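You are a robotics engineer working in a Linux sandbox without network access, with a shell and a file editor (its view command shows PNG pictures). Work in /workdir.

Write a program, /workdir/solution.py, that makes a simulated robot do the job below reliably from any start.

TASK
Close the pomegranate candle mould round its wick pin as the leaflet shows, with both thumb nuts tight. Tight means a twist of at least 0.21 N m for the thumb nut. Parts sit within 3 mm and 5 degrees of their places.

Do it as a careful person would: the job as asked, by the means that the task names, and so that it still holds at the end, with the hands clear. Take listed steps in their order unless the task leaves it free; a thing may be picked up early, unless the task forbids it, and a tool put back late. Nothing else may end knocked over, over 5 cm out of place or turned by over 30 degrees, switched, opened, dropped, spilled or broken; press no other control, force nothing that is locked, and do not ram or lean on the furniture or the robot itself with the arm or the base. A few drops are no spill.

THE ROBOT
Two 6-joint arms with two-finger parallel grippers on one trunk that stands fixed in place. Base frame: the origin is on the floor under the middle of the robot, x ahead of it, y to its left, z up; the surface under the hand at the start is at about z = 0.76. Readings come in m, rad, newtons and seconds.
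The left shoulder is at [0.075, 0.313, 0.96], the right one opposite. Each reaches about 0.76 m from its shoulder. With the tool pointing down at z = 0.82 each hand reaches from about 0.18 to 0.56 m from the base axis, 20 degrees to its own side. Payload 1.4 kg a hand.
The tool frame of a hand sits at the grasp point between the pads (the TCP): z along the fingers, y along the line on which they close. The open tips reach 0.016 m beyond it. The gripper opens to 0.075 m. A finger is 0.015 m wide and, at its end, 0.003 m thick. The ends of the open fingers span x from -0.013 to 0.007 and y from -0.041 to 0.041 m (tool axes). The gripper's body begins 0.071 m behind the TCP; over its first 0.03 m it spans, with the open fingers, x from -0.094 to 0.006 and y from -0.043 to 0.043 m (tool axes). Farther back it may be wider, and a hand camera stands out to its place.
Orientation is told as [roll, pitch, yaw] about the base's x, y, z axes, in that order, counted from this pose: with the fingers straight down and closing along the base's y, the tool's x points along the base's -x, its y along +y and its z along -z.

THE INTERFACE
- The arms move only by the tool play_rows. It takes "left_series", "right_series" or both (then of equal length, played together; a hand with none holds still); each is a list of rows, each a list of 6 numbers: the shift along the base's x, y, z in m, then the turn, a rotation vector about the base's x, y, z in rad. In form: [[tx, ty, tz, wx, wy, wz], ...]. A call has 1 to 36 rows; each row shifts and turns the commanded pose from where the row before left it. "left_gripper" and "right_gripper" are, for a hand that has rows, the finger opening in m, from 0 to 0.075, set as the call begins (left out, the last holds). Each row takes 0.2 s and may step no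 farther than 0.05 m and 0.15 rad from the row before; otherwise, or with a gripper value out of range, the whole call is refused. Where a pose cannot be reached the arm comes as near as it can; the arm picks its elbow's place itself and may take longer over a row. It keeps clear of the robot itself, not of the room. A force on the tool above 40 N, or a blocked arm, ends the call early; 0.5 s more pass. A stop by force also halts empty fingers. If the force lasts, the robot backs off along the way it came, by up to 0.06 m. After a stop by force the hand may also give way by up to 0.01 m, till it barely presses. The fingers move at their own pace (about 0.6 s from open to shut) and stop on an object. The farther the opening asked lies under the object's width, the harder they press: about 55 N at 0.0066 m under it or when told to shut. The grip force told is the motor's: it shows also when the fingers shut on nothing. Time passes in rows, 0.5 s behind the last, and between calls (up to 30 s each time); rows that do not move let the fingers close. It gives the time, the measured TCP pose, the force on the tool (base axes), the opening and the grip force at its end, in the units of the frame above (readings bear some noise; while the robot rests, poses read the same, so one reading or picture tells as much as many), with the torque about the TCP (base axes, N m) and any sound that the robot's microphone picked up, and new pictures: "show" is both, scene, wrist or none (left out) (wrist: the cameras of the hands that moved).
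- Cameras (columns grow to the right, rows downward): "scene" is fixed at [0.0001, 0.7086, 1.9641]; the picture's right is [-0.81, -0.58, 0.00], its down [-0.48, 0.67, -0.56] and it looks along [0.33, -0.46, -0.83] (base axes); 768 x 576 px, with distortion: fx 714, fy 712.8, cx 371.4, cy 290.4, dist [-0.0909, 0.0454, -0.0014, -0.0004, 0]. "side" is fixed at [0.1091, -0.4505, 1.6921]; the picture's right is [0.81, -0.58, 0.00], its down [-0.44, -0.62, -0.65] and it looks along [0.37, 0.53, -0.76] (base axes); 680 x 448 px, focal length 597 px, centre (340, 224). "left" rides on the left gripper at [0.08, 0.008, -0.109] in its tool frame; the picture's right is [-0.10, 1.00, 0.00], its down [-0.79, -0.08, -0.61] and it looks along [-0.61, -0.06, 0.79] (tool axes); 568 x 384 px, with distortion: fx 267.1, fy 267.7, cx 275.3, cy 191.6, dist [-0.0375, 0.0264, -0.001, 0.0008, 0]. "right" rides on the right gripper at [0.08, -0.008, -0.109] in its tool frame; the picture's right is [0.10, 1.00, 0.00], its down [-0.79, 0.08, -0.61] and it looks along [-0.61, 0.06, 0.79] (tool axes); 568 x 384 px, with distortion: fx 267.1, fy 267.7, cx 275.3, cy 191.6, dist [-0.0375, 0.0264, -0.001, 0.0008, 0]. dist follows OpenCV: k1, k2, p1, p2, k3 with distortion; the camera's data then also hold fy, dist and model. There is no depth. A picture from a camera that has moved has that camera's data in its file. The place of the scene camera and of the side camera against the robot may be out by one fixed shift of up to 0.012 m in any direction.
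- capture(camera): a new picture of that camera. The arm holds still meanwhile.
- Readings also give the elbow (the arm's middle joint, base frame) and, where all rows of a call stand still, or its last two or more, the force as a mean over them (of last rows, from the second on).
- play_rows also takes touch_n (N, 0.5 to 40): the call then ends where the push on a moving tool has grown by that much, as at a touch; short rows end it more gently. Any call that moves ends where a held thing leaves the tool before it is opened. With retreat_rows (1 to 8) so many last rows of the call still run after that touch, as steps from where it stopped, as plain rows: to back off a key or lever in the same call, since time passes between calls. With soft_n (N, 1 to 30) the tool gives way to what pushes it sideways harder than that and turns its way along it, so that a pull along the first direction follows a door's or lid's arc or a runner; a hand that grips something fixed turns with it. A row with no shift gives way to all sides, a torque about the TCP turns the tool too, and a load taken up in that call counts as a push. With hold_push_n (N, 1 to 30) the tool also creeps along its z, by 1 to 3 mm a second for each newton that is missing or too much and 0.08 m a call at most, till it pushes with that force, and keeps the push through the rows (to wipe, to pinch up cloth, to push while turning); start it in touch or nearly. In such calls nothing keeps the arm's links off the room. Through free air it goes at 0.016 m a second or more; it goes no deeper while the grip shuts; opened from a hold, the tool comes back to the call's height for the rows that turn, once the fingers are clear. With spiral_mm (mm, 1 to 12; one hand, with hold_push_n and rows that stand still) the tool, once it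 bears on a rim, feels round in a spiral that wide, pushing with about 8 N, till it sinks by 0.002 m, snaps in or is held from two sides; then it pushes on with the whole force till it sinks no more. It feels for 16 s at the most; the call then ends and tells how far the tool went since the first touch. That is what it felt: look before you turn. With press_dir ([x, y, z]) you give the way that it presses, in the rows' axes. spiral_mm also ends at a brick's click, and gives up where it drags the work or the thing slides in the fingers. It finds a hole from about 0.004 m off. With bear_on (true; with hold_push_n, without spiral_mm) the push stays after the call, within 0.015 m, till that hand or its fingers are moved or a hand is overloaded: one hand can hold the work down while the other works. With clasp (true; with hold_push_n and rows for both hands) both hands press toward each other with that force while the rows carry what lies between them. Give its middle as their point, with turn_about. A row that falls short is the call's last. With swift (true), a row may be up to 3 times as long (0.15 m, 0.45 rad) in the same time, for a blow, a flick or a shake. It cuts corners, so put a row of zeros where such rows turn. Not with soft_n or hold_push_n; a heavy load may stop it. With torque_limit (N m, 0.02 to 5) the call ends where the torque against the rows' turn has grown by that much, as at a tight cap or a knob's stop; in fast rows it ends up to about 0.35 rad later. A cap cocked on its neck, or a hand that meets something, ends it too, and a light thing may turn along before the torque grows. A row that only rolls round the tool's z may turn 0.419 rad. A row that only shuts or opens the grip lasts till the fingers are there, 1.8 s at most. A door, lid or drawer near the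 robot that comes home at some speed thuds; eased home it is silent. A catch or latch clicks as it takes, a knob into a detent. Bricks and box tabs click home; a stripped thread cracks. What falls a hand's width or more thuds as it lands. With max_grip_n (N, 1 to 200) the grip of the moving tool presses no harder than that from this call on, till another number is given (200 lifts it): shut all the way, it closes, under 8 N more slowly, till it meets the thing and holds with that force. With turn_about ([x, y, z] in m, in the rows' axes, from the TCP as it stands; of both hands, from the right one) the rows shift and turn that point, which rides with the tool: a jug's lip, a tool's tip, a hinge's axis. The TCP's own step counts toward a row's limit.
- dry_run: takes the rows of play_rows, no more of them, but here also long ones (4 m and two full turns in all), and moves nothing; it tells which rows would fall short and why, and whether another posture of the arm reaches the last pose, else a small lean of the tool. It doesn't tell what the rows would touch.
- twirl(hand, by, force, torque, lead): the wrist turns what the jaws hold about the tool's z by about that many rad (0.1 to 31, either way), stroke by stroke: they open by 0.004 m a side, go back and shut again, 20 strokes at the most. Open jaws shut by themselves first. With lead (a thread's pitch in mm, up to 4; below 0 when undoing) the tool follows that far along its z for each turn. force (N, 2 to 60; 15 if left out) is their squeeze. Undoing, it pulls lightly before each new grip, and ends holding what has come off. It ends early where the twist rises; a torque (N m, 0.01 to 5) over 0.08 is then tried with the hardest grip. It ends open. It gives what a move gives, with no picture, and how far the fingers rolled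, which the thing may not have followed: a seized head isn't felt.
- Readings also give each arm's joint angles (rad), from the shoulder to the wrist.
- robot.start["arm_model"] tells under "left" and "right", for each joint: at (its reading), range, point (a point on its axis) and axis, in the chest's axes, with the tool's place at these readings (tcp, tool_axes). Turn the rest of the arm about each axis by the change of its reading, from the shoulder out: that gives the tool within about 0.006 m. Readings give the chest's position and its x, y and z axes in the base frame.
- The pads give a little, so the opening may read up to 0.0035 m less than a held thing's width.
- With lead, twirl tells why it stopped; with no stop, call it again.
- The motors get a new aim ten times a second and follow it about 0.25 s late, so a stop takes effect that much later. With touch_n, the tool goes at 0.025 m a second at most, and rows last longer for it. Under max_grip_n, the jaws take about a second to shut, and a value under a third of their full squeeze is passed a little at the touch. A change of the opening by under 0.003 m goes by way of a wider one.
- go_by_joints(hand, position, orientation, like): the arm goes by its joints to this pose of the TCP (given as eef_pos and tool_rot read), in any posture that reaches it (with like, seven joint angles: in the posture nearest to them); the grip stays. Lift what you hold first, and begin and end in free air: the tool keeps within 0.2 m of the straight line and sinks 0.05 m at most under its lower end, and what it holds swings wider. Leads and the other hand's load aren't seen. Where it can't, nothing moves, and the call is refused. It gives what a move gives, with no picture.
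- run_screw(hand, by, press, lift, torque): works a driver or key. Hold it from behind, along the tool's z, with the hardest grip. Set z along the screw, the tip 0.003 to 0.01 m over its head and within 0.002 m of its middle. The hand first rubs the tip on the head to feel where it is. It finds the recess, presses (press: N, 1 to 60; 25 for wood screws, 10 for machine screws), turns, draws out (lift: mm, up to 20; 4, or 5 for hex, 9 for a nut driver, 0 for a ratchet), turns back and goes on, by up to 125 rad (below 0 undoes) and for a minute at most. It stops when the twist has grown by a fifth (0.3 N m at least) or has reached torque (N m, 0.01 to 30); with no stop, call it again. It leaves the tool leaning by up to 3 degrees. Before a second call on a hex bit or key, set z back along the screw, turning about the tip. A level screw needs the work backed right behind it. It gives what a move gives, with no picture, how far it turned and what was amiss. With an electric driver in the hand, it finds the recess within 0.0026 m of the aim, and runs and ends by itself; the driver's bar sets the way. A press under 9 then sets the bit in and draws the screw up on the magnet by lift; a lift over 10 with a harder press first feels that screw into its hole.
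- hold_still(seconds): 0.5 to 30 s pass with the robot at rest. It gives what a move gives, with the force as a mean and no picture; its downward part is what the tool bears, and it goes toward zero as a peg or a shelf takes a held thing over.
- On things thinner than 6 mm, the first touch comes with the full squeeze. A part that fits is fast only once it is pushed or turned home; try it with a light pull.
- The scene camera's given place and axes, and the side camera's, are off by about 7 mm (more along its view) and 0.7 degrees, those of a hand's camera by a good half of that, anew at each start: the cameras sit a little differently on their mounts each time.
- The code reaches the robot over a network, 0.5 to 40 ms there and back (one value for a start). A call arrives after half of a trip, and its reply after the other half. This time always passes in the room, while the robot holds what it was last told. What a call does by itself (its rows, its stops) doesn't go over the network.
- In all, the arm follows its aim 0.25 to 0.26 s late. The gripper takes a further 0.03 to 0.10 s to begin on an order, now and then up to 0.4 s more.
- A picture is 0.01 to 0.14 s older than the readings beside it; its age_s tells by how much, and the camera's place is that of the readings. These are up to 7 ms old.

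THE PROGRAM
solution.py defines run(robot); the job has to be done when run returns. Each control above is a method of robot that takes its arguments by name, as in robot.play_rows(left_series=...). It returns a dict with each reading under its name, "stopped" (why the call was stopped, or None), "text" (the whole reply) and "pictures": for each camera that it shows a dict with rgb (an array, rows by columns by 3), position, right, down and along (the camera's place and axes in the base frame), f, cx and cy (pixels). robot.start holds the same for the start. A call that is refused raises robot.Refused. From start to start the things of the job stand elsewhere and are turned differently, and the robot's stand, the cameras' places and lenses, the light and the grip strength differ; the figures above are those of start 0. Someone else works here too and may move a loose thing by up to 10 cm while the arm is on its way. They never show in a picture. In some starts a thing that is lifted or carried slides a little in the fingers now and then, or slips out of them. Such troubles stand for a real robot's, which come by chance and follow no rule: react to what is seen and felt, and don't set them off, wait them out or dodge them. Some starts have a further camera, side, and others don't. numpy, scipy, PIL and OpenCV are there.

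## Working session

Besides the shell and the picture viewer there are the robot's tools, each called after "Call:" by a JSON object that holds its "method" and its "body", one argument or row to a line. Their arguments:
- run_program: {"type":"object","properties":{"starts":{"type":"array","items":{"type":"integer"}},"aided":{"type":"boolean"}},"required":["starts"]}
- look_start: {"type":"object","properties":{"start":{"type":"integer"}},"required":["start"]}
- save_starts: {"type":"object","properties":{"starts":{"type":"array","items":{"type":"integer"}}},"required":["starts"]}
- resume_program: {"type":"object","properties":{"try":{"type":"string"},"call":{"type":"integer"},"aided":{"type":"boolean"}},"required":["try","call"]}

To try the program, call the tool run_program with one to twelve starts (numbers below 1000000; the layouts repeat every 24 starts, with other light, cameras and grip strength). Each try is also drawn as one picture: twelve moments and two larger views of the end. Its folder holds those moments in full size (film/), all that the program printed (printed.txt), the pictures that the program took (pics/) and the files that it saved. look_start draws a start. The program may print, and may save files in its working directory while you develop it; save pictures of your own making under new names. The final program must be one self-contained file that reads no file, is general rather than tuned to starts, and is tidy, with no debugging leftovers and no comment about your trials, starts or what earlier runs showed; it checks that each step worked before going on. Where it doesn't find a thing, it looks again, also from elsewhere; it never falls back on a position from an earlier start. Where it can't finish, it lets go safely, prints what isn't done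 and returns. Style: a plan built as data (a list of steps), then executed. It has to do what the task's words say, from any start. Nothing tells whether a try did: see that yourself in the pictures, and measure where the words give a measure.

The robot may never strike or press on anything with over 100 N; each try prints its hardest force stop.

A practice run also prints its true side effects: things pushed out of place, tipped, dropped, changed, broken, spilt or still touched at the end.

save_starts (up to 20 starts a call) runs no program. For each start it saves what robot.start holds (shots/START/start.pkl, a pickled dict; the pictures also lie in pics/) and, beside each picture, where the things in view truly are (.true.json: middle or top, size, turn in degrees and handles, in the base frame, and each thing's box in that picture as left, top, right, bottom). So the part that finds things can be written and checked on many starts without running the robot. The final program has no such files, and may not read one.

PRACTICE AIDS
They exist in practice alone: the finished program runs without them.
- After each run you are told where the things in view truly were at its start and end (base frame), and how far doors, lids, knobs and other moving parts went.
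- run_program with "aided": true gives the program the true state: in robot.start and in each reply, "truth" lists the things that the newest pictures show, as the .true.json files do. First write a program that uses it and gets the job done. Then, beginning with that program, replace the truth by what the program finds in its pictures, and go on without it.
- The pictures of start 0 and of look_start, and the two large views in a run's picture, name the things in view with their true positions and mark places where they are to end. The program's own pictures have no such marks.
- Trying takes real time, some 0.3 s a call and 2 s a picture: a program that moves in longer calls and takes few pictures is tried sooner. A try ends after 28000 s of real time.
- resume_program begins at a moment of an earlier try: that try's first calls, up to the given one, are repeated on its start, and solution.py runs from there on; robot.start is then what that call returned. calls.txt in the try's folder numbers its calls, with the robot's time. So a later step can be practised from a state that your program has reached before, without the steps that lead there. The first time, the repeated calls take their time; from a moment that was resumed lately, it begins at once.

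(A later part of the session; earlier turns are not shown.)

```bash
cd /workdir; cat src/00_head* src/10_geometry* src/20_shapes*
```

```text
"""Close the pomegranate candle mould round its wick pin and tighten both thumb nuts.

The hands' cameras find each part by laying a model of its edges on their pictures. The same
pictures correct what the soft joints report. Every grasp is chosen so that the part can be set
down as it has to be, if need be by way of a rest on the table.
"""
from collections import Counter, namedtuple
from dataclasses import dataclass, replace
from itertools import product

import cv2
import numpy as np
from numpy.linalg import inv, norm
from scipy.linalg import block_diag
from scipy.spatial.transform import Rotation

MM, DEG = 1e-3, np.pi / 180
TABLE = 0.76


class Setback(Exception):
    """A step did not work out."""


# ---------------------------------------------------------------- geometry
# A pose is a 4 x 4 matrix; a step is a shift and a rotation vector.

def rot(vector):
    return cv2.Rodrigues(np.asarray(vector, float))[0]


def rotvec(matrix):
    return Rotation.from_matrix(matrix.reshape(-1, 3, 3)).as_rotvec().reshape(matrix.shape[:-1])


def pose(matrix, point=(0, 0, 0)):
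    result = np.eye(4)
    result[:3, :3], result[:3, 3] = matrix, point
    return result


def shift(x=0.0, y=0.0, z=0.0):
    return pose(np.eye(3), (x, y, z))


def turn(x=0.0, y=0.0, z=0.0):
    return pose(rot((x, y, z)))


def spins(count):
    return np.array([turn(z=2 * np.pi * i / count) for i in range(count)])


def apply(T, points):
    return np.asarray(points, float) @ T[:3, :3].T + T[:3, 3]


def nudged(T, step):
    """T after a step in its own axes."""
    return T @ pose(rot(step[3:]), step[:3])


def step_between(A, B):
    """The step from A to B in the axes of A."""
    D = inv(A) @ B
    return np.r_[D[:3, 3], rotvec(D[:3, :3])]


def gap_between(A, B):
    """The step from A to B in the base's axes, as a row takes it."""
    return np.concatenate([B[..., :3, 3] - A[..., :3, 3], rotvec(B[..., :3, :3] @ A[..., :3, :3].swapaxes(-1, -2))], -1)


def cross_matrix(vector):
    return np.cross(np.eye(3), vector)


def adjoint(T):
    """Turns a step of the pose T into the step of the frame that T is given in."""
    R = T[:3, :3]
    return np.block([[R, cross_matrix(T[:3, 3]) @ R], [0 * R, R]])


def unit(vector):
    return np.asarray(vector, float) / (norm(vector, axis=-1, keepdims=True) + 1e-12)


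def heading(vector):
    return np.arctan2(vector[..., 1], vector[..., 0])


def tilt(T):
    return np.arccos(np.clip(T[2, 2], -1, 1))


def upright(T):
    return shift(*T[:3, 3]) @ turn(z=heading(T[:3, 0]))


def hand_pose(point, yaw, pitch):
    """Fingers down at the point and leaning ahead by the pitch; the camera is behind them, seen along the yaw."""
    return shift(*point) @ turn(z=yaw) @ turn(y=np.pi - pitch)


def spread(millimetres, degrees):
    """How well a pose is known along and about its three axes."""
    return np.r_[np.ones(3) * millimetres * MM, np.ones(3) * degrees * DEG]


def stiffness(millimetres, degrees):
    return np.diag(spread(millimetres, degrees) ** -2.0)


# ---------------------------------------------------------------- the parts' shapes
# A part's frame has its origin in the middle of its underside and z upward. Its sizes are in mm.
# An edge is a row of points with their directions; which edges show depends on where the eye is.

PLATE_TOP, STUD_TOP, STUD_X = 14.0, 85.0, 46.2
LOWER_TOP, UPPER_TOP, CAVITY_FLOOR = 34.0, 30.0, 12.0
NUT_TOP, HOLDER_TOP, PIN_LENGTH = 18.0, 22.0, 85.0


def line(a, b, count):
    a, b = np.array(a, float), np.array(b, float)
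    return np.c_[a + np.linspace(0, 1, count)[:, None] * (b - a), np.tile(unit(b - a), (count, 1))]


def ring(x, z, radius, count, facing=None, least=0.0):
    """A level circle, or only the part of it whose outside faces the given way."""
    angle = np.arange(count) * 2 * np.pi / count
    out = np.c_[np.cos(angle), np.sin(angle), 0 * angle]
    edge = np.c_[(x, 0, z) + radius * out, -out[:, 1], out[:, 0], out[:, 2]]
    return edge if facing is None else edge[out[:, :2] @ unit(facing[:2]) > least]


def rim(length, width, z, corner, count, eye=None):
    """A level rectangle without its corners, or only the sides that the eye looks at."""
    edges = [np.zeros((0, 6))]
    for sx, sy in ((1, 0), (-1, 0), (0, 1), (0, -1)):
        middle = np.array([sx * length, sy * width, z])
        half = np.array([sy * (length - corner), sx * (width - corner), 0])
        if eye is None or (eye - middle) @ (sx, sy, 0) > 0.2 * abs(eye[2] - z):
            edges.append(line(middle - half, middle + half, int(count * norm(half) / length) + 2))
    return np.vstack(edges)


def flanks(x, radius, low, high, eye, count):
    """The two outlines of an upright rod."""
    side = radius * unit([-eye[1], eye[0] - x])
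    return np.vstack([line((x + s[0], s[1], low), (x + s[0], s[1], high), count) for s in (side, -side)])


def drum(radius, low, high, eye, count):
    """The whole outline of an upright cylinder."""
    top, bottom = ring(0, high, radius, count), ring(0, low, radius, count)
    facing = top[:, :2] @ eye[:2] > radius ** 2
    sides = flanks(0, radius, low + 2, high - 2, eye, int(4.5 * norm(unit(eye)[:2])))
    return np.vstack([top[facing != (eye[2] > high)], bottom[facing != (eye[2] < low)], sides])


def plate_edges(eye):
    edges = [rim(80, 49.8, PLATE_TOP, 4, 26)]
    for x in (STUD_X, -STUD_X):
        to_eye = eye - (x, 0, 0)
        edges += [flanks(x, 3.9, PLATE_TOP + 2, STUD_TOP - 3, eye, 19), ring(x, STUD_TOP - 1, 3.4, 12, -to_eye, 0.3),
                  ring(x, PLATE_TOP, 3.9, 12, to_eye, 0.3)]
    return edges


def half_edges(eye, top, middle):
    return [rim(61.1, 29, top, 6, 26), rim(61.1, 29, 0.8, 6, 14, eye), ring(STUD_X, top, 4.65, 20),
            ring(-STUD_X, top, 4.65, 20), ring(0, top, middle, int(middle + 24))]


def in_sight(edge, radius, low, high, eye):
    """The points of the edge that an upright cylinder doesn't hide."""
    probes = edge[:, :3] + np.arange(2, 30, 2)[:, None, None] * unit(eye - edge[:, :3])
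    return edge[~((norm(probes[..., :2], axis=2) < radius) & (probes[..., 2] > low) & (probes[..., 2] < high)).any(0)]


def nut_edges(eye):
    head, boss = [drum(14, 8.9, NUT_TOP - 1, eye, 40)], [drum(9, 0, 8.9, eye, 24)]
    if unit(eye - (0, 0, NUT_TOP))[2] > 0.15:
        head.append(ring(0, NUT_TOP, 4.25, 16))
    if unit(eye)[2] < -0.15:
        head.append(ring(0, 8.9, 13.3, 40, eye, 0.2))
        boss += [ring(0, 0, 8.7, 24, eye, 0.2), ring(0, 0, 4.25, 16)]
    return [in_sight(np.vstack(head), 9.5, 0, 8.9, eye), in_sight(np.vstack(boss), 15, 8.9, NUT_TOP, eye)]


def holder_edges(eye):
    return [rim(16, 16, HOLDER_TOP, 2, 10), rim(16, 16, 0, 2, 8, eye), ring(0, HOLDER_TOP, 2.8, 12, eye, -0.6)]


def pin_edges(eye):
    return [flanks(0, 1.45, 2, PIN_LENGTH - 2, eye, 28), ring(0, 0.3, 1.2, 24, eye, 0.8), ring(0, PIN_LENGTH - 0.3, 1.2, 24, -eye, 0.8)]


def box(length, width, top, x=0.0):
    return np.array([(x - length, -width, 0), (x + length, width, top)]) * MM


def corners(length, width, top):
    return np.array([(x, y, z) for x in (length, -length) for y in (width, -width) for z in (0, top)]) * MM


def grasps(places, leans, reach, yaws=(0,)):
    """The hand's poses in a part's frame: the point so far beyond the TCP lies at one of the places."""
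    return np.array([hand_pose(np.array(place) * MM, yaw, lean * DEG) @ shift(z=-reach * MM)
                     for place in places for yaw in yaws for lean in leans])


@dataclass(eq=False)
class Shape:
    name: str
    edges: object
    hull: object = None  # corners of a convex body round it
    boxes: tuple = ()  # the room that it takes up
    drops: object = ()  # wax drops on it
    colour: str = ""
    lies: tuple = ((0, 360),)  # ways to lie on a table: its tilt, and after what turn it looks the same again
    tips: tuple = ()  # likewise, ways to be let go so that it tips over into one of those
    twins: object = None  # turns that map it on itself
    grasps: object = None
    width: float = 0.0
    screens: tuple = ()  # what stands round it: poses in its frame, each with a box

    def rests(self, lie, every):
        """Poses in which it lies that way on the level z = 0, its middle over the origin, every so many degrees."""
        lean, period = lie
        points = apply(turn(y=lean * DEG), self.hull)
        resting = shift(-points[:, 0].mean(), 0, -points[:, 2].min()) @ turn(y=lean * DEG)
        return np.array([turn(z=yaw * DEG) @ resting for yaw in range(0, max(period, 1), every)])


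def half_grasps(top):
    return grasps([(x, 0, top - depth) for x, depth in ((0, 11), (-14, 11), (14, 11), (0, 4), (-20, 4), (20, 4))], LEANS, 0, (0, np.pi))


LEANS = range(-30, 50, 5)
PLATE = Shape("clamp plate", plate_edges, corners(80, 50, PLATE_TOP),
              (box(80, 50, PLATE_TOP), box(4, 4, STUD_TOP, STUD_X), box(4, 4, STUD_TOP, -STUD_X)),
              np.array([(-20.3, -38.9, PLATE_TOP), (-11.3, -41.8, PLATE_TOP), (68.4, 20.5, PLATE_TOP)]) * MM)
LOWER = Shape("lower mould half", lambda eye: half_edges(eye, LOWER_TOP, 23), corners(61, 29, LOWER_TOP), (box(61, 29, LOWER_TOP),),
              colour="pink", lies=((0, 180),), twins=spins(2), width=58 * MM, grasps=half_grasps(LOWER_TOP))
UPPER = Shape("upper mould half", lambda eye: half_edges(eye, UPPER_TOP, 12.2), corners(61, 29, UPPER_TOP), (box(61, 29, UPPER_TOP),),
              np.array([(18.2, -11.8, UPPER_TOP), (22.1, -18.9, UPPER_TOP), (-17.1, 14.3, UPPER_TOP)]) * MM,
              colour="pink", twins=spins(1), width=58 * MM, grasps=half_grasps(UPPER_TOP + 1))
NUT = Shape("thumb nut", nut_edges, np.vstack([ring(0, z, r, 12)[:, :3] for z, r in ((0, 9), (9, 14), (NUT_TOP, 14))]) * MM,
            (box(12.5, 12.5, NUT_TOP),), colour="yellow", lies=((0, 0), (62, 360), (90, 360), (180, 0)), tips=((25, 360), (110, 360)),
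            twins=spins(36), width=28 * MM,
            grasps=np.vstack([grasps([(0, 0, 13)], range(-95, 100, 5), 9.5), grasps([(0, 0, 8.5)], range(100, 265, 5), 9.5)]))
HOLDER = Shape("pin holder", holder_edges, corners(16, 16, HOLDER_TOP), (box(16, 16, HOLDER_TOP),), colour="yellow", lies=((0, 90),))
PIN = Shape("wick pin", pin_edges, corners(1.1, 1.1, PIN_LENGTH), (box(1.5, 1.5, PIN_LENGTH),), lies=((90, 180),),
            twins=np.vstack([spins(36), spins(36) @ shift(z=PIN_LENGTH * MM) @ turn(x=np.pi)]), width=3 * MM,
            grasps=np.vstack([grasps([(0, 0, 55)], range(5, 50, 5), 0)]
                             + [grasps([(0, 0, 70)], (lean - 90, lean + 90), 15 + 7 * np.tan(abs(lean) * DEG)) for lean in LEANS]))

# The hand, in the tool's frame. A finger's y counts from its pad.
FINGER = np.array([(7, 2, 16), (7, 25, -54), (7, 0, 16), (7, 0, -75), (-6, 2, 16), (-60, 20, -46), (-6, 0, 16), (-60, 0, -46),
                   (7, 25, -75), (-80, 0, -75), (-80, 22, -75)]) * MM
FINGER_EDGES = (((7, 24.6, -55.6), (6, 7.7, -12), 0.3, 12), ((6, 7.7, -12), (7.8, 1.1, 16), 0.1, 10),
                ((-56.2, 2.3, -42.8), (-5.4, -0.4, 15.6), 0.3, 14), ((-5.4, -0.4, 15.6), (7.8, 1.1, 16), 0.2, 5))
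PALM = np.array([(x, y, z) for x in (9, -94) for y in (46, -46) for z in (-66, -100)]) * MM
CAMERA_AT, CAMERA_SIZE = np.array([80, 0, -109]) * MM, 40 * MM


def both_fingers(points, opening):
    return [(np.asarray(points) + (0, opening / 2, 0)) * (1, side, 1) for side in (1, -1)]


def finger_shape(opening):
    edges = [line(a + first * (b - a), a + 0.9 * (b - a), count)
             for *ends, first, count in FINGER_EDGES for a, b in both_fingers(ends, opening / MM)]
    return Shape("fingers", lambda eye: edges)


def hand_body(opening):
    """Points all over the underside of the hand, and how far each should keep from things."""
    fingers = [np.linspace(finger[i], finger[i + 1], 14) for finger in both_fingers(FINGER, opening) for i in (0, 2, 4, 6)]
    palm = np.linspace(np.linspace(PALM[0], PALM[2], 9), np.linspace(PALM[4], PALM[6], 9), 9)
    fingers, palm = np.vstack(fingers), np.vstack(palm)
    return np.vstack([fingers, palm, CAMERA_AT]), np.r_[np.zeros(len(fingers)), np.full(len(palm), 5 * MM), CAMERA_SIZE]
```

```bash
cd /workdir; cat src/30_vision* src/40_arm*
```

```text
# ---------------------------------------------------------------- seeing

Fit = namedtuple("Fit", "pose info match seen")  # pose in the camera, its information, share of edges found, share in view
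NO_FIT = Fit(np.eye(4), np.zeros((6, 6)), 0.0, 0.0)
GOOD_MATCH, SURE_MATCH = 0.42, 0.6
SWELL = 0.15 * MM  # how much wider or narrower than its shape a part may look


def unscreened(shape, points, eye):
    """Which of the shape's points the things round it leave in sight of the eye."""
    clear = np.ones(len(points), bool)
    for T, ends in shape.screens:
        start = apply(inv(T), eye)
        near, far = np.sort((ends[:, None] - start) / (apply(inv(T), points) - start + 1e-9), 0)
        clear &= near.max(1) > np.minimum(far.min(1), 0.98)
    return clear


class View:
    """One picture, with what is needed to lay shapes on it."""

    def __init__(self, picture):
        self.rgb = picture["rgb"]
        self.size = np.array(self.rgb.shape[1::-1])
        self.focal = np.array([picture["f"], picture.get("fy", picture["f"])])
        self.centre = np.array([picture["cx"], picture["cy"]])
        self.dist = np.array(picture.get("dist", np.zeros(5)), float)
        axes = np.array([picture[name] for name in ("right", "down", "along")]).T
        self.camera = pose(Rotation.from_matrix(axes).as_matrix(), picture["position"])
        self.hidden, self.known = np.zeros((2, *self.rgb.shape[:2]), bool)
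        smooth = cv2.GaussianBlur(self.rgb.astype(np.float32), (0, 0), 0.7)
        self.smooth = smooth = smooth * 130 / max(np.median(smooth[self.size[1] // 2:]), 30)
        gx, gy = self.slopes = [cv2.Scharr(smooth, -1, dx, 1 - dx) / 32 for dx in (1, 0)]
        grain = np.dstack([(gx * gx - gy * gy).sum(2), 2 * (gx * gy).sum(2)]) / ((gx * gx + gy * gy).sum(2, keepdims=True) + 50)
        self.grains = {0: grain}
        red, green, blue = np.log(smooth + 12).transpose(2, 0, 1)
        pink, yellow = (tint - np.median(tint) for tint in (red + blue - 2 * green, (red + green) / 2 - blue))
        self.colours = {"pink": pink > 0.16, "yellow": (yellow - pink > 0.25) & (yellow > 0.12)}
        self.drops = self.find_drops(red - green, pink)

    @staticmethod
    def find_drops(redness, pink):
        """Middles of the small spots that are redder than all round them."""
        lift = cv2.morphologyEx(redness, cv2.MORPH_TOPHAT, cv2.getStructuringElement(cv2.MORPH_ELLIPSE, (21, 21)))
        peak = cv2.dilate(lift, np.ones((7, 7), np.uint8))
        count, labels, stats, _ = cv2.connectedComponentsWithStats(np.uint8((lift > 0.6 * peak) & (lift > 0.16) & (pink > 0.12)))
        rows, columns = np.nonzero(labels)
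        label, weight = labels[rows, columns], (lift - 0.55 * peak)[rows, columns]
        sums = [np.bincount(label, weight * value, count) for value in (columns, rows, 1)]
        small = (stats[:, 2:4].max(1) < 20) & (sums[2] > 0)
        return np.c_[sums[0], sums[1]][small] / sums[2][small, None]

    def project(self, points):
        x, y = np.moveaxis(np.clip(points[..., :2] / np.maximum(points[..., 2:], 0.01), -3, 3), -1, 0)
        k1, k2, p1, p2, k3 = self.dist
        r = np.minimum(x * x + y * y, 2)
        gain = 1 + r * (k1 + r * (k2 + r * k3))
        bent = np.stack([x * gain + 2 * p1 * x * y + p2 * (r + 2 * x * x), y * gain + p1 * (r + 2 * y * y) + 2 * p2 * x * y], -1)
        return bent * self.focal + self.centre

    def ray(self, pixel):
        point = np.r_[(pixel - self.centre) / self.focal, 1]
        for _ in range(4):
            point[:2] += (pixel - self.project(point)) / self.focal
        return unit(point)

    def on_level(self, pixel, height):
        """The place in the room at this height that the pixel shows."""
        way = self.camera[:3, :3] @ self.ray(pixel)
        return self.camera[:3, 3] + way * (height - self.camera[2, 3]) / min(way[2], -0.05)

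    def outline(self, hulls, margin):
        """A mask of convex bodies that are given in the camera's frame."""
        mask = np.zeros(self.hidden.shape, np.uint8)
        for hull in hulls:
            cv2.fillConvexPoly(mask, cv2.convexHull(np.round(self.project(hull)).astype(np.int32)), 1)
        return cv2.dilate(mask, np.ones((2 * margin + 1,) * 2, np.uint8)) > 0

    def at(self, image, pixels):
        columns, rows = np.moveaxis(np.clip(np.round(pixels).astype(int), 0, self.size - 1), -1, 0)
        return image[rows, columns]

    def free(self, pixels):
        return ((pixels > 2) & (pixels < self.size - 3)).all(-1) & ~self.at(self.hidden, pixels)

    def shown(self, shape, T, points):
        seen = apply(T, points)
        return self.free(self.project(seen)) & (seen[:, 2] > 0.03) & unscreened(shape, points, inv(T)[:3, 3])

    def motion(self, T, points):
        """How the points' pixels move with a small step of the pose T, and as the shape swells round its z."""
        x, y, z = apply(T, points).T
        lens = np.zeros((len(points), 2, 3))
        lens[:, 0, 0], lens[:, 1, 1], lens[:, 0, 2], lens[:, 1, 2] = 1 / z, 1 / z, -x / z ** 2, -y / z ** 2
        lens = lens * self.focal[:, None] @ T[:3, :3]
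        return np.concatenate([lens, np.cross(points[:, None], lens), lens[..., :2] @ points[:, :2, None]], 2)

    def lay(self, shape, T):
        """The shape's edge points at the pose T, their pixels and the edges' normals in the picture."""
        edges = np.vstack(shape.edges(inv(T)[:3, 3] / MM))
        points = edges[:, :3] * MM
        pixels = self.project(apply(T, points))
        along = unit(self.project(apply(T, points + edges[:, 3:] * 1e-4)) - pixels)
        return points, pixels, np.c_[-along[:, 1], along[:, 0]]

    def edges_near(self, pixels, normals, reach):
        """Along each normal: where the picture has edges that run the right way, and how clear they are."""
        steps = np.arange(-reach - 0.5, reach + 0.6, 0.5)
        probes = np.float32(pixels[:, None] + steps[:, None] * normals[:, None])
        gx, gy = (cv2.remap(slope, probes, None, cv2.INTER_CUBIC, borderMode=cv2.BORDER_REPLICATE) for slope in self.slopes)
        nx, ny = normals.T[:, :, None, None]
        across, along = norm(gx * nx + gy * ny, axis=2), norm(gy * nx - gx * ny, axis=2)
        before, here, after = across[:, :-2], across[:, 1:-1], across[:, 2:]
        fine = np.clip(0.5 * (before - after) / (before - 2 * here + after - 1e-6), -0.5, 0.5)
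        clear = np.maximum(here ** 2 - 2 * along[:, 1:-1] ** 2, 0) / (here ** 2 + 25) * ((here > before) & (here >= after))
        return steps[1:-1] + 0.5 * fine, clear * (1 + np.minimum(here, 40) / 40) / 2

    def fit(self, shape, guess, prior, reach):
        """The pose near the guess at which the shape's edges and wax drops lie best on the picture."""
        T, drops = guess, np.reshape(shape.drops, (-1, 3))
        for width in (reach, max(reach / 2, 2), 2):
            points, pixels, normals = self.lay(shape, T)
            shown, spots = self.shown(shape, T, points), drops[self.shown(shape, T, drops)]
            if shown.sum() < 10:
                return NO_FIT
            places, clear = self.edges_near(pixels[shown], normals[shown], width)
            slope = np.einsum("ni,nij->nj", normals[shown], self.motion(T, points[shown]))
            gaps, spot_slope = self.drops - self.project(apply(T, spots))[:, None], self.motion(T, spots)
            step, drift = np.zeros(7), np.r_[step_between(guess, T), 0]
            held = block_diag(prior, (norm(points[:, :2], axis=1).max() / SWELL) ** 2)
            for blur in np.geomspace(width / 2, max(width / 6, 0.5), 6):
                like = clear * np.exp(-0.5 * ((places - (slope @ step)[:, None]) / blur) ** 2)
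                share = like / (like.sum(1, keepdims=True) + 0.15)
                spot_like = np.exp(-0.25 * ((gaps - (spot_slope @ step)[:, None]) ** 2).sum(2) / blur ** 2)
                spot_share = 10 * spot_like / (spot_like.sum(1, keepdims=True) + 0.1)
                info = slope.T * share.sum(1) @ slope + np.einsum("n,nij,nik->jk", spot_share.sum(1), spot_slope, spot_slope)
                pull = slope.T @ (share * places).sum(1) + np.einsum("nm,nmi,nij->j", spot_share, gaps, spot_slope)
                noise = (2 * blur) ** 2
                step = np.linalg.solve(info / noise + held, pull / noise - held @ drift)
            T = nudged(T, step[:6])
        info = info[:6, :6] - np.outer(info[6, :6], info[6, :6]) / (info[6, 6] + held[6, 6])
        match = (share.sum() + spot_share.sum()) / (shown.sum() + 10 * len(spots))
        return Fit(T, info, match, shown.sum() / max(unscreened(shape, points, inv(T)[:3, 3]).sum(), 10))

    def patches(self, colour, size):
        """Places on the table where there is a patch of this colour and about this area."""
        mask = cv2.morphologyEx(np.uint8(self.colours[colour] & ~self.hidden & ~self.known), cv2.MORPH_OPEN, np.ones((3, 3), np.uint8))
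        _, _, stats, middles = cv2.connectedComponentsWithStats(mask)
        places = [self.on_level(pixel, TABLE + 18 * MM) for pixel in middles[1:]]
        return [place for place, area in zip(places, stats[1:, 4])
                if 0.15 < area * (self.distance(place) / self.focal[0]) ** 2 / size < 5]

    def rods(self, length):
        """Where thin rods of this length (mm) seem to lie on the table: a score and a pose each, its x along the rod."""
        middle = shift(*self.on_level(self.size * (0.5, 0.72), TABLE + 5 * MM))
        grid = np.c_[np.mgrid[-170:171, -170:171].reshape(2, -1).T * MM, np.zeros(341 ** 2)]
        pixels = np.float32(self.project(apply(inv(self.camera) @ middle, grid))).reshape(341, 341, 2)
        from_above = np.dstack([cv2.remap(self.smooth, pixels, None, cv2.INTER_CUBIC), np.float32(self.free(pixels))])
        found = []
        for angle in range(0, 180, 2):
            image = cv2.blur(cv2.warpAffine(from_above, cv2.getRotationMatrix2D((170, 170), -angle, 1), (341, 341)), (1, 5))
            edge = norm(cv2.Sobel(image[..., :3], -1, 1, 0, ksize=1), axis=2)
            def beside(steps):
                return np.roll(edge, steps, 1), np.roll(edge, -steps, 1)
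            flanked = np.minimum(*np.maximum(beside(1), beside(2))) - np.maximum(*beside(5))
            ridge = np.maximum(flanked, 0) / (abs(flanked) + 10) * (cv2.erode(image[..., 3], np.ones((1, 11))) > 0.9)
            piece = cv2.blur(cv2.dilate(ridge, np.ones((1, 2))), (1, length // 4))
            pieces = np.array([np.roll(piece, round(length * part / 8), 0) for part in (-5.4, -3, -1, 1, 3, 5.4)])
            score = (pieces[1:5].mean(0) + pieces[1:5].min(0)) / 2 - pieces[[0, 5]].max(0)
            x, y = np.subtract(np.unravel_index(score.argmax(), score.shape), 170) * MM
            found.append((score.max(), middle @ turn(z=angle * DEG) @ shift(x, y)))
        return found

    def standing_pin(self, T, leans):
        """For each lean of a pin that stands at the pose T: how much its upper half differs from both sides of it."""
        heights = np.arange(44, PIN_LENGTH - 1) * MM
        axes = np.c_[leans, np.ones(len(leans))][:, None] * (heights[:, None] - 5 * MM) + (0, 0, 5 * MM)
        aside = unit(np.cross((0, 0, 1), inv(T)[:3, 3])) * MM
        pixels = [np.float32(self.project(apply(T, axes + step * aside))) for step in (-2.6, -0.7, 0.7, 2.6)]
        left, *inner, right = (cv2.remap(self.smooth, row, None, cv2.INTER_CUBIC) for row in pixels)
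        middle = np.mean(inner, 0)
        contrast = np.sqrt(np.maximum(((middle - left) * (middle - right)).sum(2), 0))
        return (contrast / (contrast + 15) * self.free(pixels[1])).mean(1)

    def distance(self, place):
        return norm(place - self.camera[:3, 3])

    def slide(self, shape, T):
        """The pose T, slid over the picture to where the grain suits its edges best, and a score for that."""
        points, pixels, normals = (values[::2] for values in self.lay(shape, T))
        stride = int(np.clip(np.ptp(pixels, axis=0).max() / 60, 0, 3)) + 1
        if stride not in self.grains:
            self.grains[stride] = cv2.GaussianBlur(self.grains[0], (0, 0), 0.5 + 0.6 * stride)
        slides = np.mgrid[-12:13, -12:13].reshape(2, -1).T * stride
        probes, (nx, ny) = pixels + slides[:, None], normals.T
        suits = (self.at(self.grains[stride], probes) * np.c_[nx * nx - ny * ny, 2 * nx * ny]).sum(2)
        scores = (suits * self.free(probes) * unscreened(shape, points, inv(T)[:3, 3])).mean(1) * stride ** 0.5
        middle = apply(T, shape.hull.mean(0))
        way = self.ray(self.project(middle) + slides[scores.argmax()])
        return scores.max(), shift(*way * middle[2] / way[2] - middle) @ T

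    def search(self, shape, guesses, tries=8):
        """The best fit that the most promising of many rough poses in the room lead to."""
        ranked = sorted((self.slide(shape, inv(self.camera) @ T) for T in guesses), key=lambda item: -item[0])
        fits = [self.fit(shape, T, stiffness(10, 5), 7) for _, T in ranked[:tries]]
        ways = spins(2 if len(shape.drops) else 1)
        fits = [self.fit(shape, fit.pose @ way, stiffness(10, 5), 2) for fit in fits if fit.match for way in ways]
        return max([fit for fit in fits if fit.seen > 0.4 and self.coloured(shape, fit.pose) > 0.55] + [NO_FIT], key=lambda fit: fit.match)

    def coloured(self, shape, T):
        """How much more of the shape's picture has its colour than of the band round it."""
        if not shape.colour:
            return 1.0
        inside, near, far = (self.outline([apply(T, shape.hull)], margin) & ~self.hidden for margin in (0, 2, 7))
        band, colour = far & ~near & ~self.known, self.colours[shape.colour]
        return (colour & inside).sum() / (inside.sum() + 1) - (colour & band).sum() / (band.sum() + 1)


# ---------------------------------------------------------------- the arms

JOINTS = [0, 1, 3, 4, 5, 6]
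OPEN = 0.075
CLEAR = TABLE + 0.115  # nothing among the parts stands as high as this
STILL = np.zeros(6)
MARGINS = np.array([0.05, 0.05, 0.52, 0.05, 0.05, 0.05])  # what each joint should have left; a stretched elbow is unsteady
EASE_OUT = (0.45, 0.3, 0.17, 0.08)  # a move that ends slowly ends without overshoot
CRAMPED = 20.0  # the cost of a pose that leaves less
SAG = np.array([0, 2, 0.5, 7.5, 4, 0]) * DEG  # how far each joint gives, per metre of the hand's lever
WEIGHT_AT = (-0.03, 0, -0.11)
# What the readings don't tell: joint offsets, a shift of the arm, the hand's mount, and a rest that changes with the posture.
WANDER = spread(0.7, 0.25)
ARM_SPREAD = np.r_[np.array([1.5, 1.5, 1.5, 3, 2]) * DEG, np.array([6, 6, 15]) * MM, spread(3, (0.5, 0.5, 2)), WANDER]


class Arm:
    """One arm: its kinematics, corrected by what its camera has shown, and its moves.

    The kinematics take any number of poses or of joint readings at once.
    """

    def __init__(self, robot, side):
        self.robot, self.side = robot, side
        model = robot.start["arm_model"][side]
        chest = pose(np.array(robot.start["chest axes"]).T, robot.start["chest position"])
        points = apply(chest, np.array(model["point"])[JOINTS])
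        axes = unit(np.array(model["axis"])[JOINTS] @ chest[:3, :3].T)
        self.lines = np.stack([np.c_[axes, np.zeros(6)], np.c_[points, np.ones(6)]], -1)
        self.twists = [np.vstack([np.c_[cross_matrix(axis), np.cross(point, axis)], np.zeros(4)]) for axis, point in zip(axes, points)]
        self.shoulder = points[0]
        self.zero = np.array(model["at"])[JOINTS]
        self.limits = np.array(model["range"])[JOINTS].T + [[0.04, 0.04, 0.1, 0.04, 0.04, 0.04], [-0.04] * 6]
        self.home = chest @ pose(Rotation.from_matrix(np.array(model["tool_axes"]).T).as_matrix(), model["tcp"])
        self.errors = np.zeros(len(ARM_SPREAD))
        self.load = self.in_hand = self.as_grasped = self.load_match = None
        self.steady, self.uses = True, 0
        self.read(robot.start)
        self.aim = self.seen_from = self.joints
        self.lens = inv(self.chain(self.joints)[0]) @ View(robot.start["pictures"][side]).camera

    def nudge(self, step):
        self.errors = self.errors + step

    def chain(self, joints):
        """The tool's pose as the robot reckons it, and how each joint moves it."""
        T, lines = np.broadcast_to(np.eye(4), joints.shape[:-1] + (4, 4)), []
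        for angle, axis, twist in zip(np.moveaxis(joints - self.zero, -1, 0)[..., None, None], self.lines, self.twists):
            lines.append(T[..., :3, :] @ axis)
            T = T @ (np.eye(4) + np.sin(angle) * twist + (1 - np.cos(angle)) * (twist @ twist))
        T = T @ self.home
        axes, points = np.moveaxis(np.stack(lines, -3), -1, 0)
        return T, np.concatenate([np.cross(axes, T[..., None, :3, 3] - points), axes], -1)

    def fingers(self, joints=None, errors=None):
        """Where the fingers truly are at these readings."""
        joints = self.joints if joints is None else joints
        errors = self.errors if errors is None else errors
        T, J = self.chain(joints)
        weight = T[..., :3, :3] @ WEIGHT_AT
        lever = J[..., 2] + J[..., 3] * weight[..., 1:2] - J[..., 4] * weight[..., :1]
        T = self.chain(joints + np.r_[errors[:5], 0] - SAG * lever)[0]
        return shift(*errors[5:8]) @ nudged(T, errors[8:14] + errors[14:])

    def bearing(self, point):
        return heading(np.asarray(point)[..., :2] - self.shoulder[:2])

    def converge(self, place, target, joints):
        for _ in range(14):
            gap = gap_between(place(joints), target)
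            if np.abs(gap).max() < 2e-5:
                break
            J = self.chain(joints)[1]
            step = np.linalg.solve(J @ J.swapaxes(-1, -2) + 1e-5 * np.eye(6), J @ gap[..., None])[..., 0]
            joints = joints + step / np.maximum(2 * np.abs(step).max(-1, keepdims=True), 1)
            joints[..., 2] = np.maximum(joints[..., 2], 0.12)
        return joints, np.abs(gap).max(-1) < 1e-3

    def solve(self, target, near=None):
        """The readings at which the fingers truly have this pose, and each joint's room to its limits (below 0: out of reach)."""
        if near is None:
            near = np.zeros(target.shape[:-2] + (6,)) + (self.zero[0], 0.7, 1.1, 1.2, np.pi / 2, 0)
            near[..., 0] += self.lines[0, 2, 0] * (self.bearing(target[..., :3, 3]) - self.bearing(self.home[:3, 3]))
            near[..., 5] = heading((inv(self.chain(near)[0]) @ target)[..., 0]) * np.sign(self.lines[5, :, 0] @ self.home[:, 2])
        joints, found = self.converge(self.fingers, target, near)
        return joints, np.where(found[..., None], np.minimum(joints - self.limits[0], self.limits[1] - joints), -1)

    def strain(self, target):
        """How awkward the pose is for the arm; infinite where it is out of reach."""
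        room = self.solve(target)[1]
        cost = 0.7 * np.exp((MARGINS - np.maximum(room, 0)) / 0.12).sum(-1) + CRAMPED * (room < MARGINS).any(-1)
        return np.where(room.min(-1) > 0, cost, np.inf)

    def reach(self, target, near=None):
        joints, room = self.solve(target, near)
        if room.min() < -0.03:
            raise Setback(f"the {self.side} hand can't reach there")
        return joints

    def raised(self, T):
        """The pose, lifted as far as the hand and its load need to pass over the parts."""
        points, sizes = hand_body(self.opening)
        lowest = (apply(T, points)[:, 2] - sizes).min()
        if self.load:
            lowest = min(lowest, apply(T @ self.in_hand, self.load.shape.hull)[:, 2].min())
        return shift(z=max(CLEAR - lowest, 0)) @ T

    def lifted(self, joints):
        return np.clip(self.solve(self.raised(self.fingers(joints)), joints)[0], *self.limits)

    def read(self, reply):
        side, self.reply = self.side, reply
        self.reading = pose(Rotation.from_euler("xyz", reply[side + "_tool_rot"]).as_matrix(), reply[side + "_eef_pos"]) @ turn(y=np.pi)
        self.joints = self.converge(lambda q: self.chain(q)[0], self.reading, np.array(reply[side + "_joint angles"])[JOINTS])[0]
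        self.opening = reply[side + "_grip_width"]

    def play(self, rows, opening=None, **options):
        """Plays the rows, and tells whether they all ran."""
        if opening is not None:
            options[self.side + "_gripper"] = float(np.clip(opening, 0, OPEN))
        for first in range(0, len(rows), 36):
            options[self.side + "_series"] = np.array(rows[first:first + 36], float).tolist()
            try:
                self.read(self.robot.play_rows(**options))
            except self.robot.Refused as why:
                self.aim = self.joints
                raise Setback(f"a move was refused ({why})") from why
            stopped = self.reply["stopped"]
            if stopped:
                self.aim = self.joints
                self.read(self.robot.hold_still(seconds=0.5))
            if self.load and not self.holds(self.load.shape):
                thing, self.load = self.load, None
                thing.lose(self.fingers()[:3, 3])
                raise Setback(f"the {thing.name} slipped out of the fingers")
            if stopped:
                return False
        return True

    def holds(self, shape):
        return max(shape.width - 5 * MM, shape.width / 4) < self.opening < shape.width + max(3 * MM, shape.width / 6)

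    def grip(self, opening):
        self.steady = False
        self.play([STILL] * 2, opening)

    def settle(self):
        """Waits till the arm has stopped swinging."""
        for _ in range(4):
            if not self.steady:
                before = self.reading
                self.play([STILL])
                self.steady = (abs(gap_between(before, self.reading)) < spread(0.6, 0.25)).all()

    def felt(self, what):
        """The upright part of the force or the torque on the resting hand."""
        self.play([STILL] * 3)
        return self.reply[f"{self.side}_{what}"][2]

    def follow(self, path, pace=0.02, swing=0.1, trim=False, **options):
        """Through a list of joint readings, at no more than the pace (m) and the swing (rad) a row.

        With trim, which is for free air, the rows also make up for what the soft joints lag behind their aim.
        """
        if trim:
            self.settle()
        rows, before, self.steady = [], self.reading if trim else self.chain(self.aim)[0], False
        for joints in path:
            after = self.chain(joints)[0]
            gap = gap_between(before, after)
            count = int(max(norm(gap[:3]) / pace, norm(gap[3:]) / swing, abs(joints[2] - self.aim[2]) / (5 * pace))) + 1
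            rows, before, self.aim = rows + [gap / count] * count, after, joints
        return self.play(rows[:-1] + [share * rows[-1] for share in EASE_OUT], **options)

    def line(self, *targets, **options):
        """Straight from pose to pose."""
        path = [self.aim]
        for target in targets:
            path.append(self.reach(target, path[-1]))
        return self.follow(path[1:], **options)

    def rise(self, **options):
        self.follow([self.lifted(self.aim)], **options)

    def travel(self, target, **options):
        """Up, over the parts by the joints, and down to the pose."""
        goal = self.reach(target)
        first, last = self.lifted(self.aim), self.lifted(goal)
        way = np.linspace(first, last, int(np.abs(last - first).max() / 0.12) + 2)
        path = [self.lifted(joints) for joints in way] + [goal] if np.abs(goal - self.aim).max() > 0.02 else [goal]
        if not self.follow(path, 0.035, 0.14, **options):
            raise Setback(f"the {self.side} hand was stopped on its way")

    def look(self):
        """A picture from this hand, with the hand itself marked as hiding what is behind it."""
        self.settle()
        view = View(self.robot.capture(camera=self.side)["pictures"][self.side])
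        view.camera = self.fingers() @ self.lens
        view.hidden = view.outline([apply(inv(self.lens), hull) for hull in both_fingers(FINGER, self.opening) + [PALM]], 3)
        return view

    def find_fingers(self):
        """Measures where the camera sits against the fingers, and tells whether it could."""
        view, shape, prior = self.look(), finger_shape(self.opening), stiffness(5, 0.05)
        view.hidden[:] = False
        fits = [view.fit(shape, inv(self.lens) @ shift(*offset), prior, 12) for offset in product((-4 * MM, 0, 4 * MM), repeat=3)]
        fit = view.fit(shape, max(fits, key=lambda fit: fit.match).pose, prior, 3)
        if fit.match > SURE_MATCH:
            self.lens = inv(fit.pose)
        return fit.match > SURE_MATCH
```

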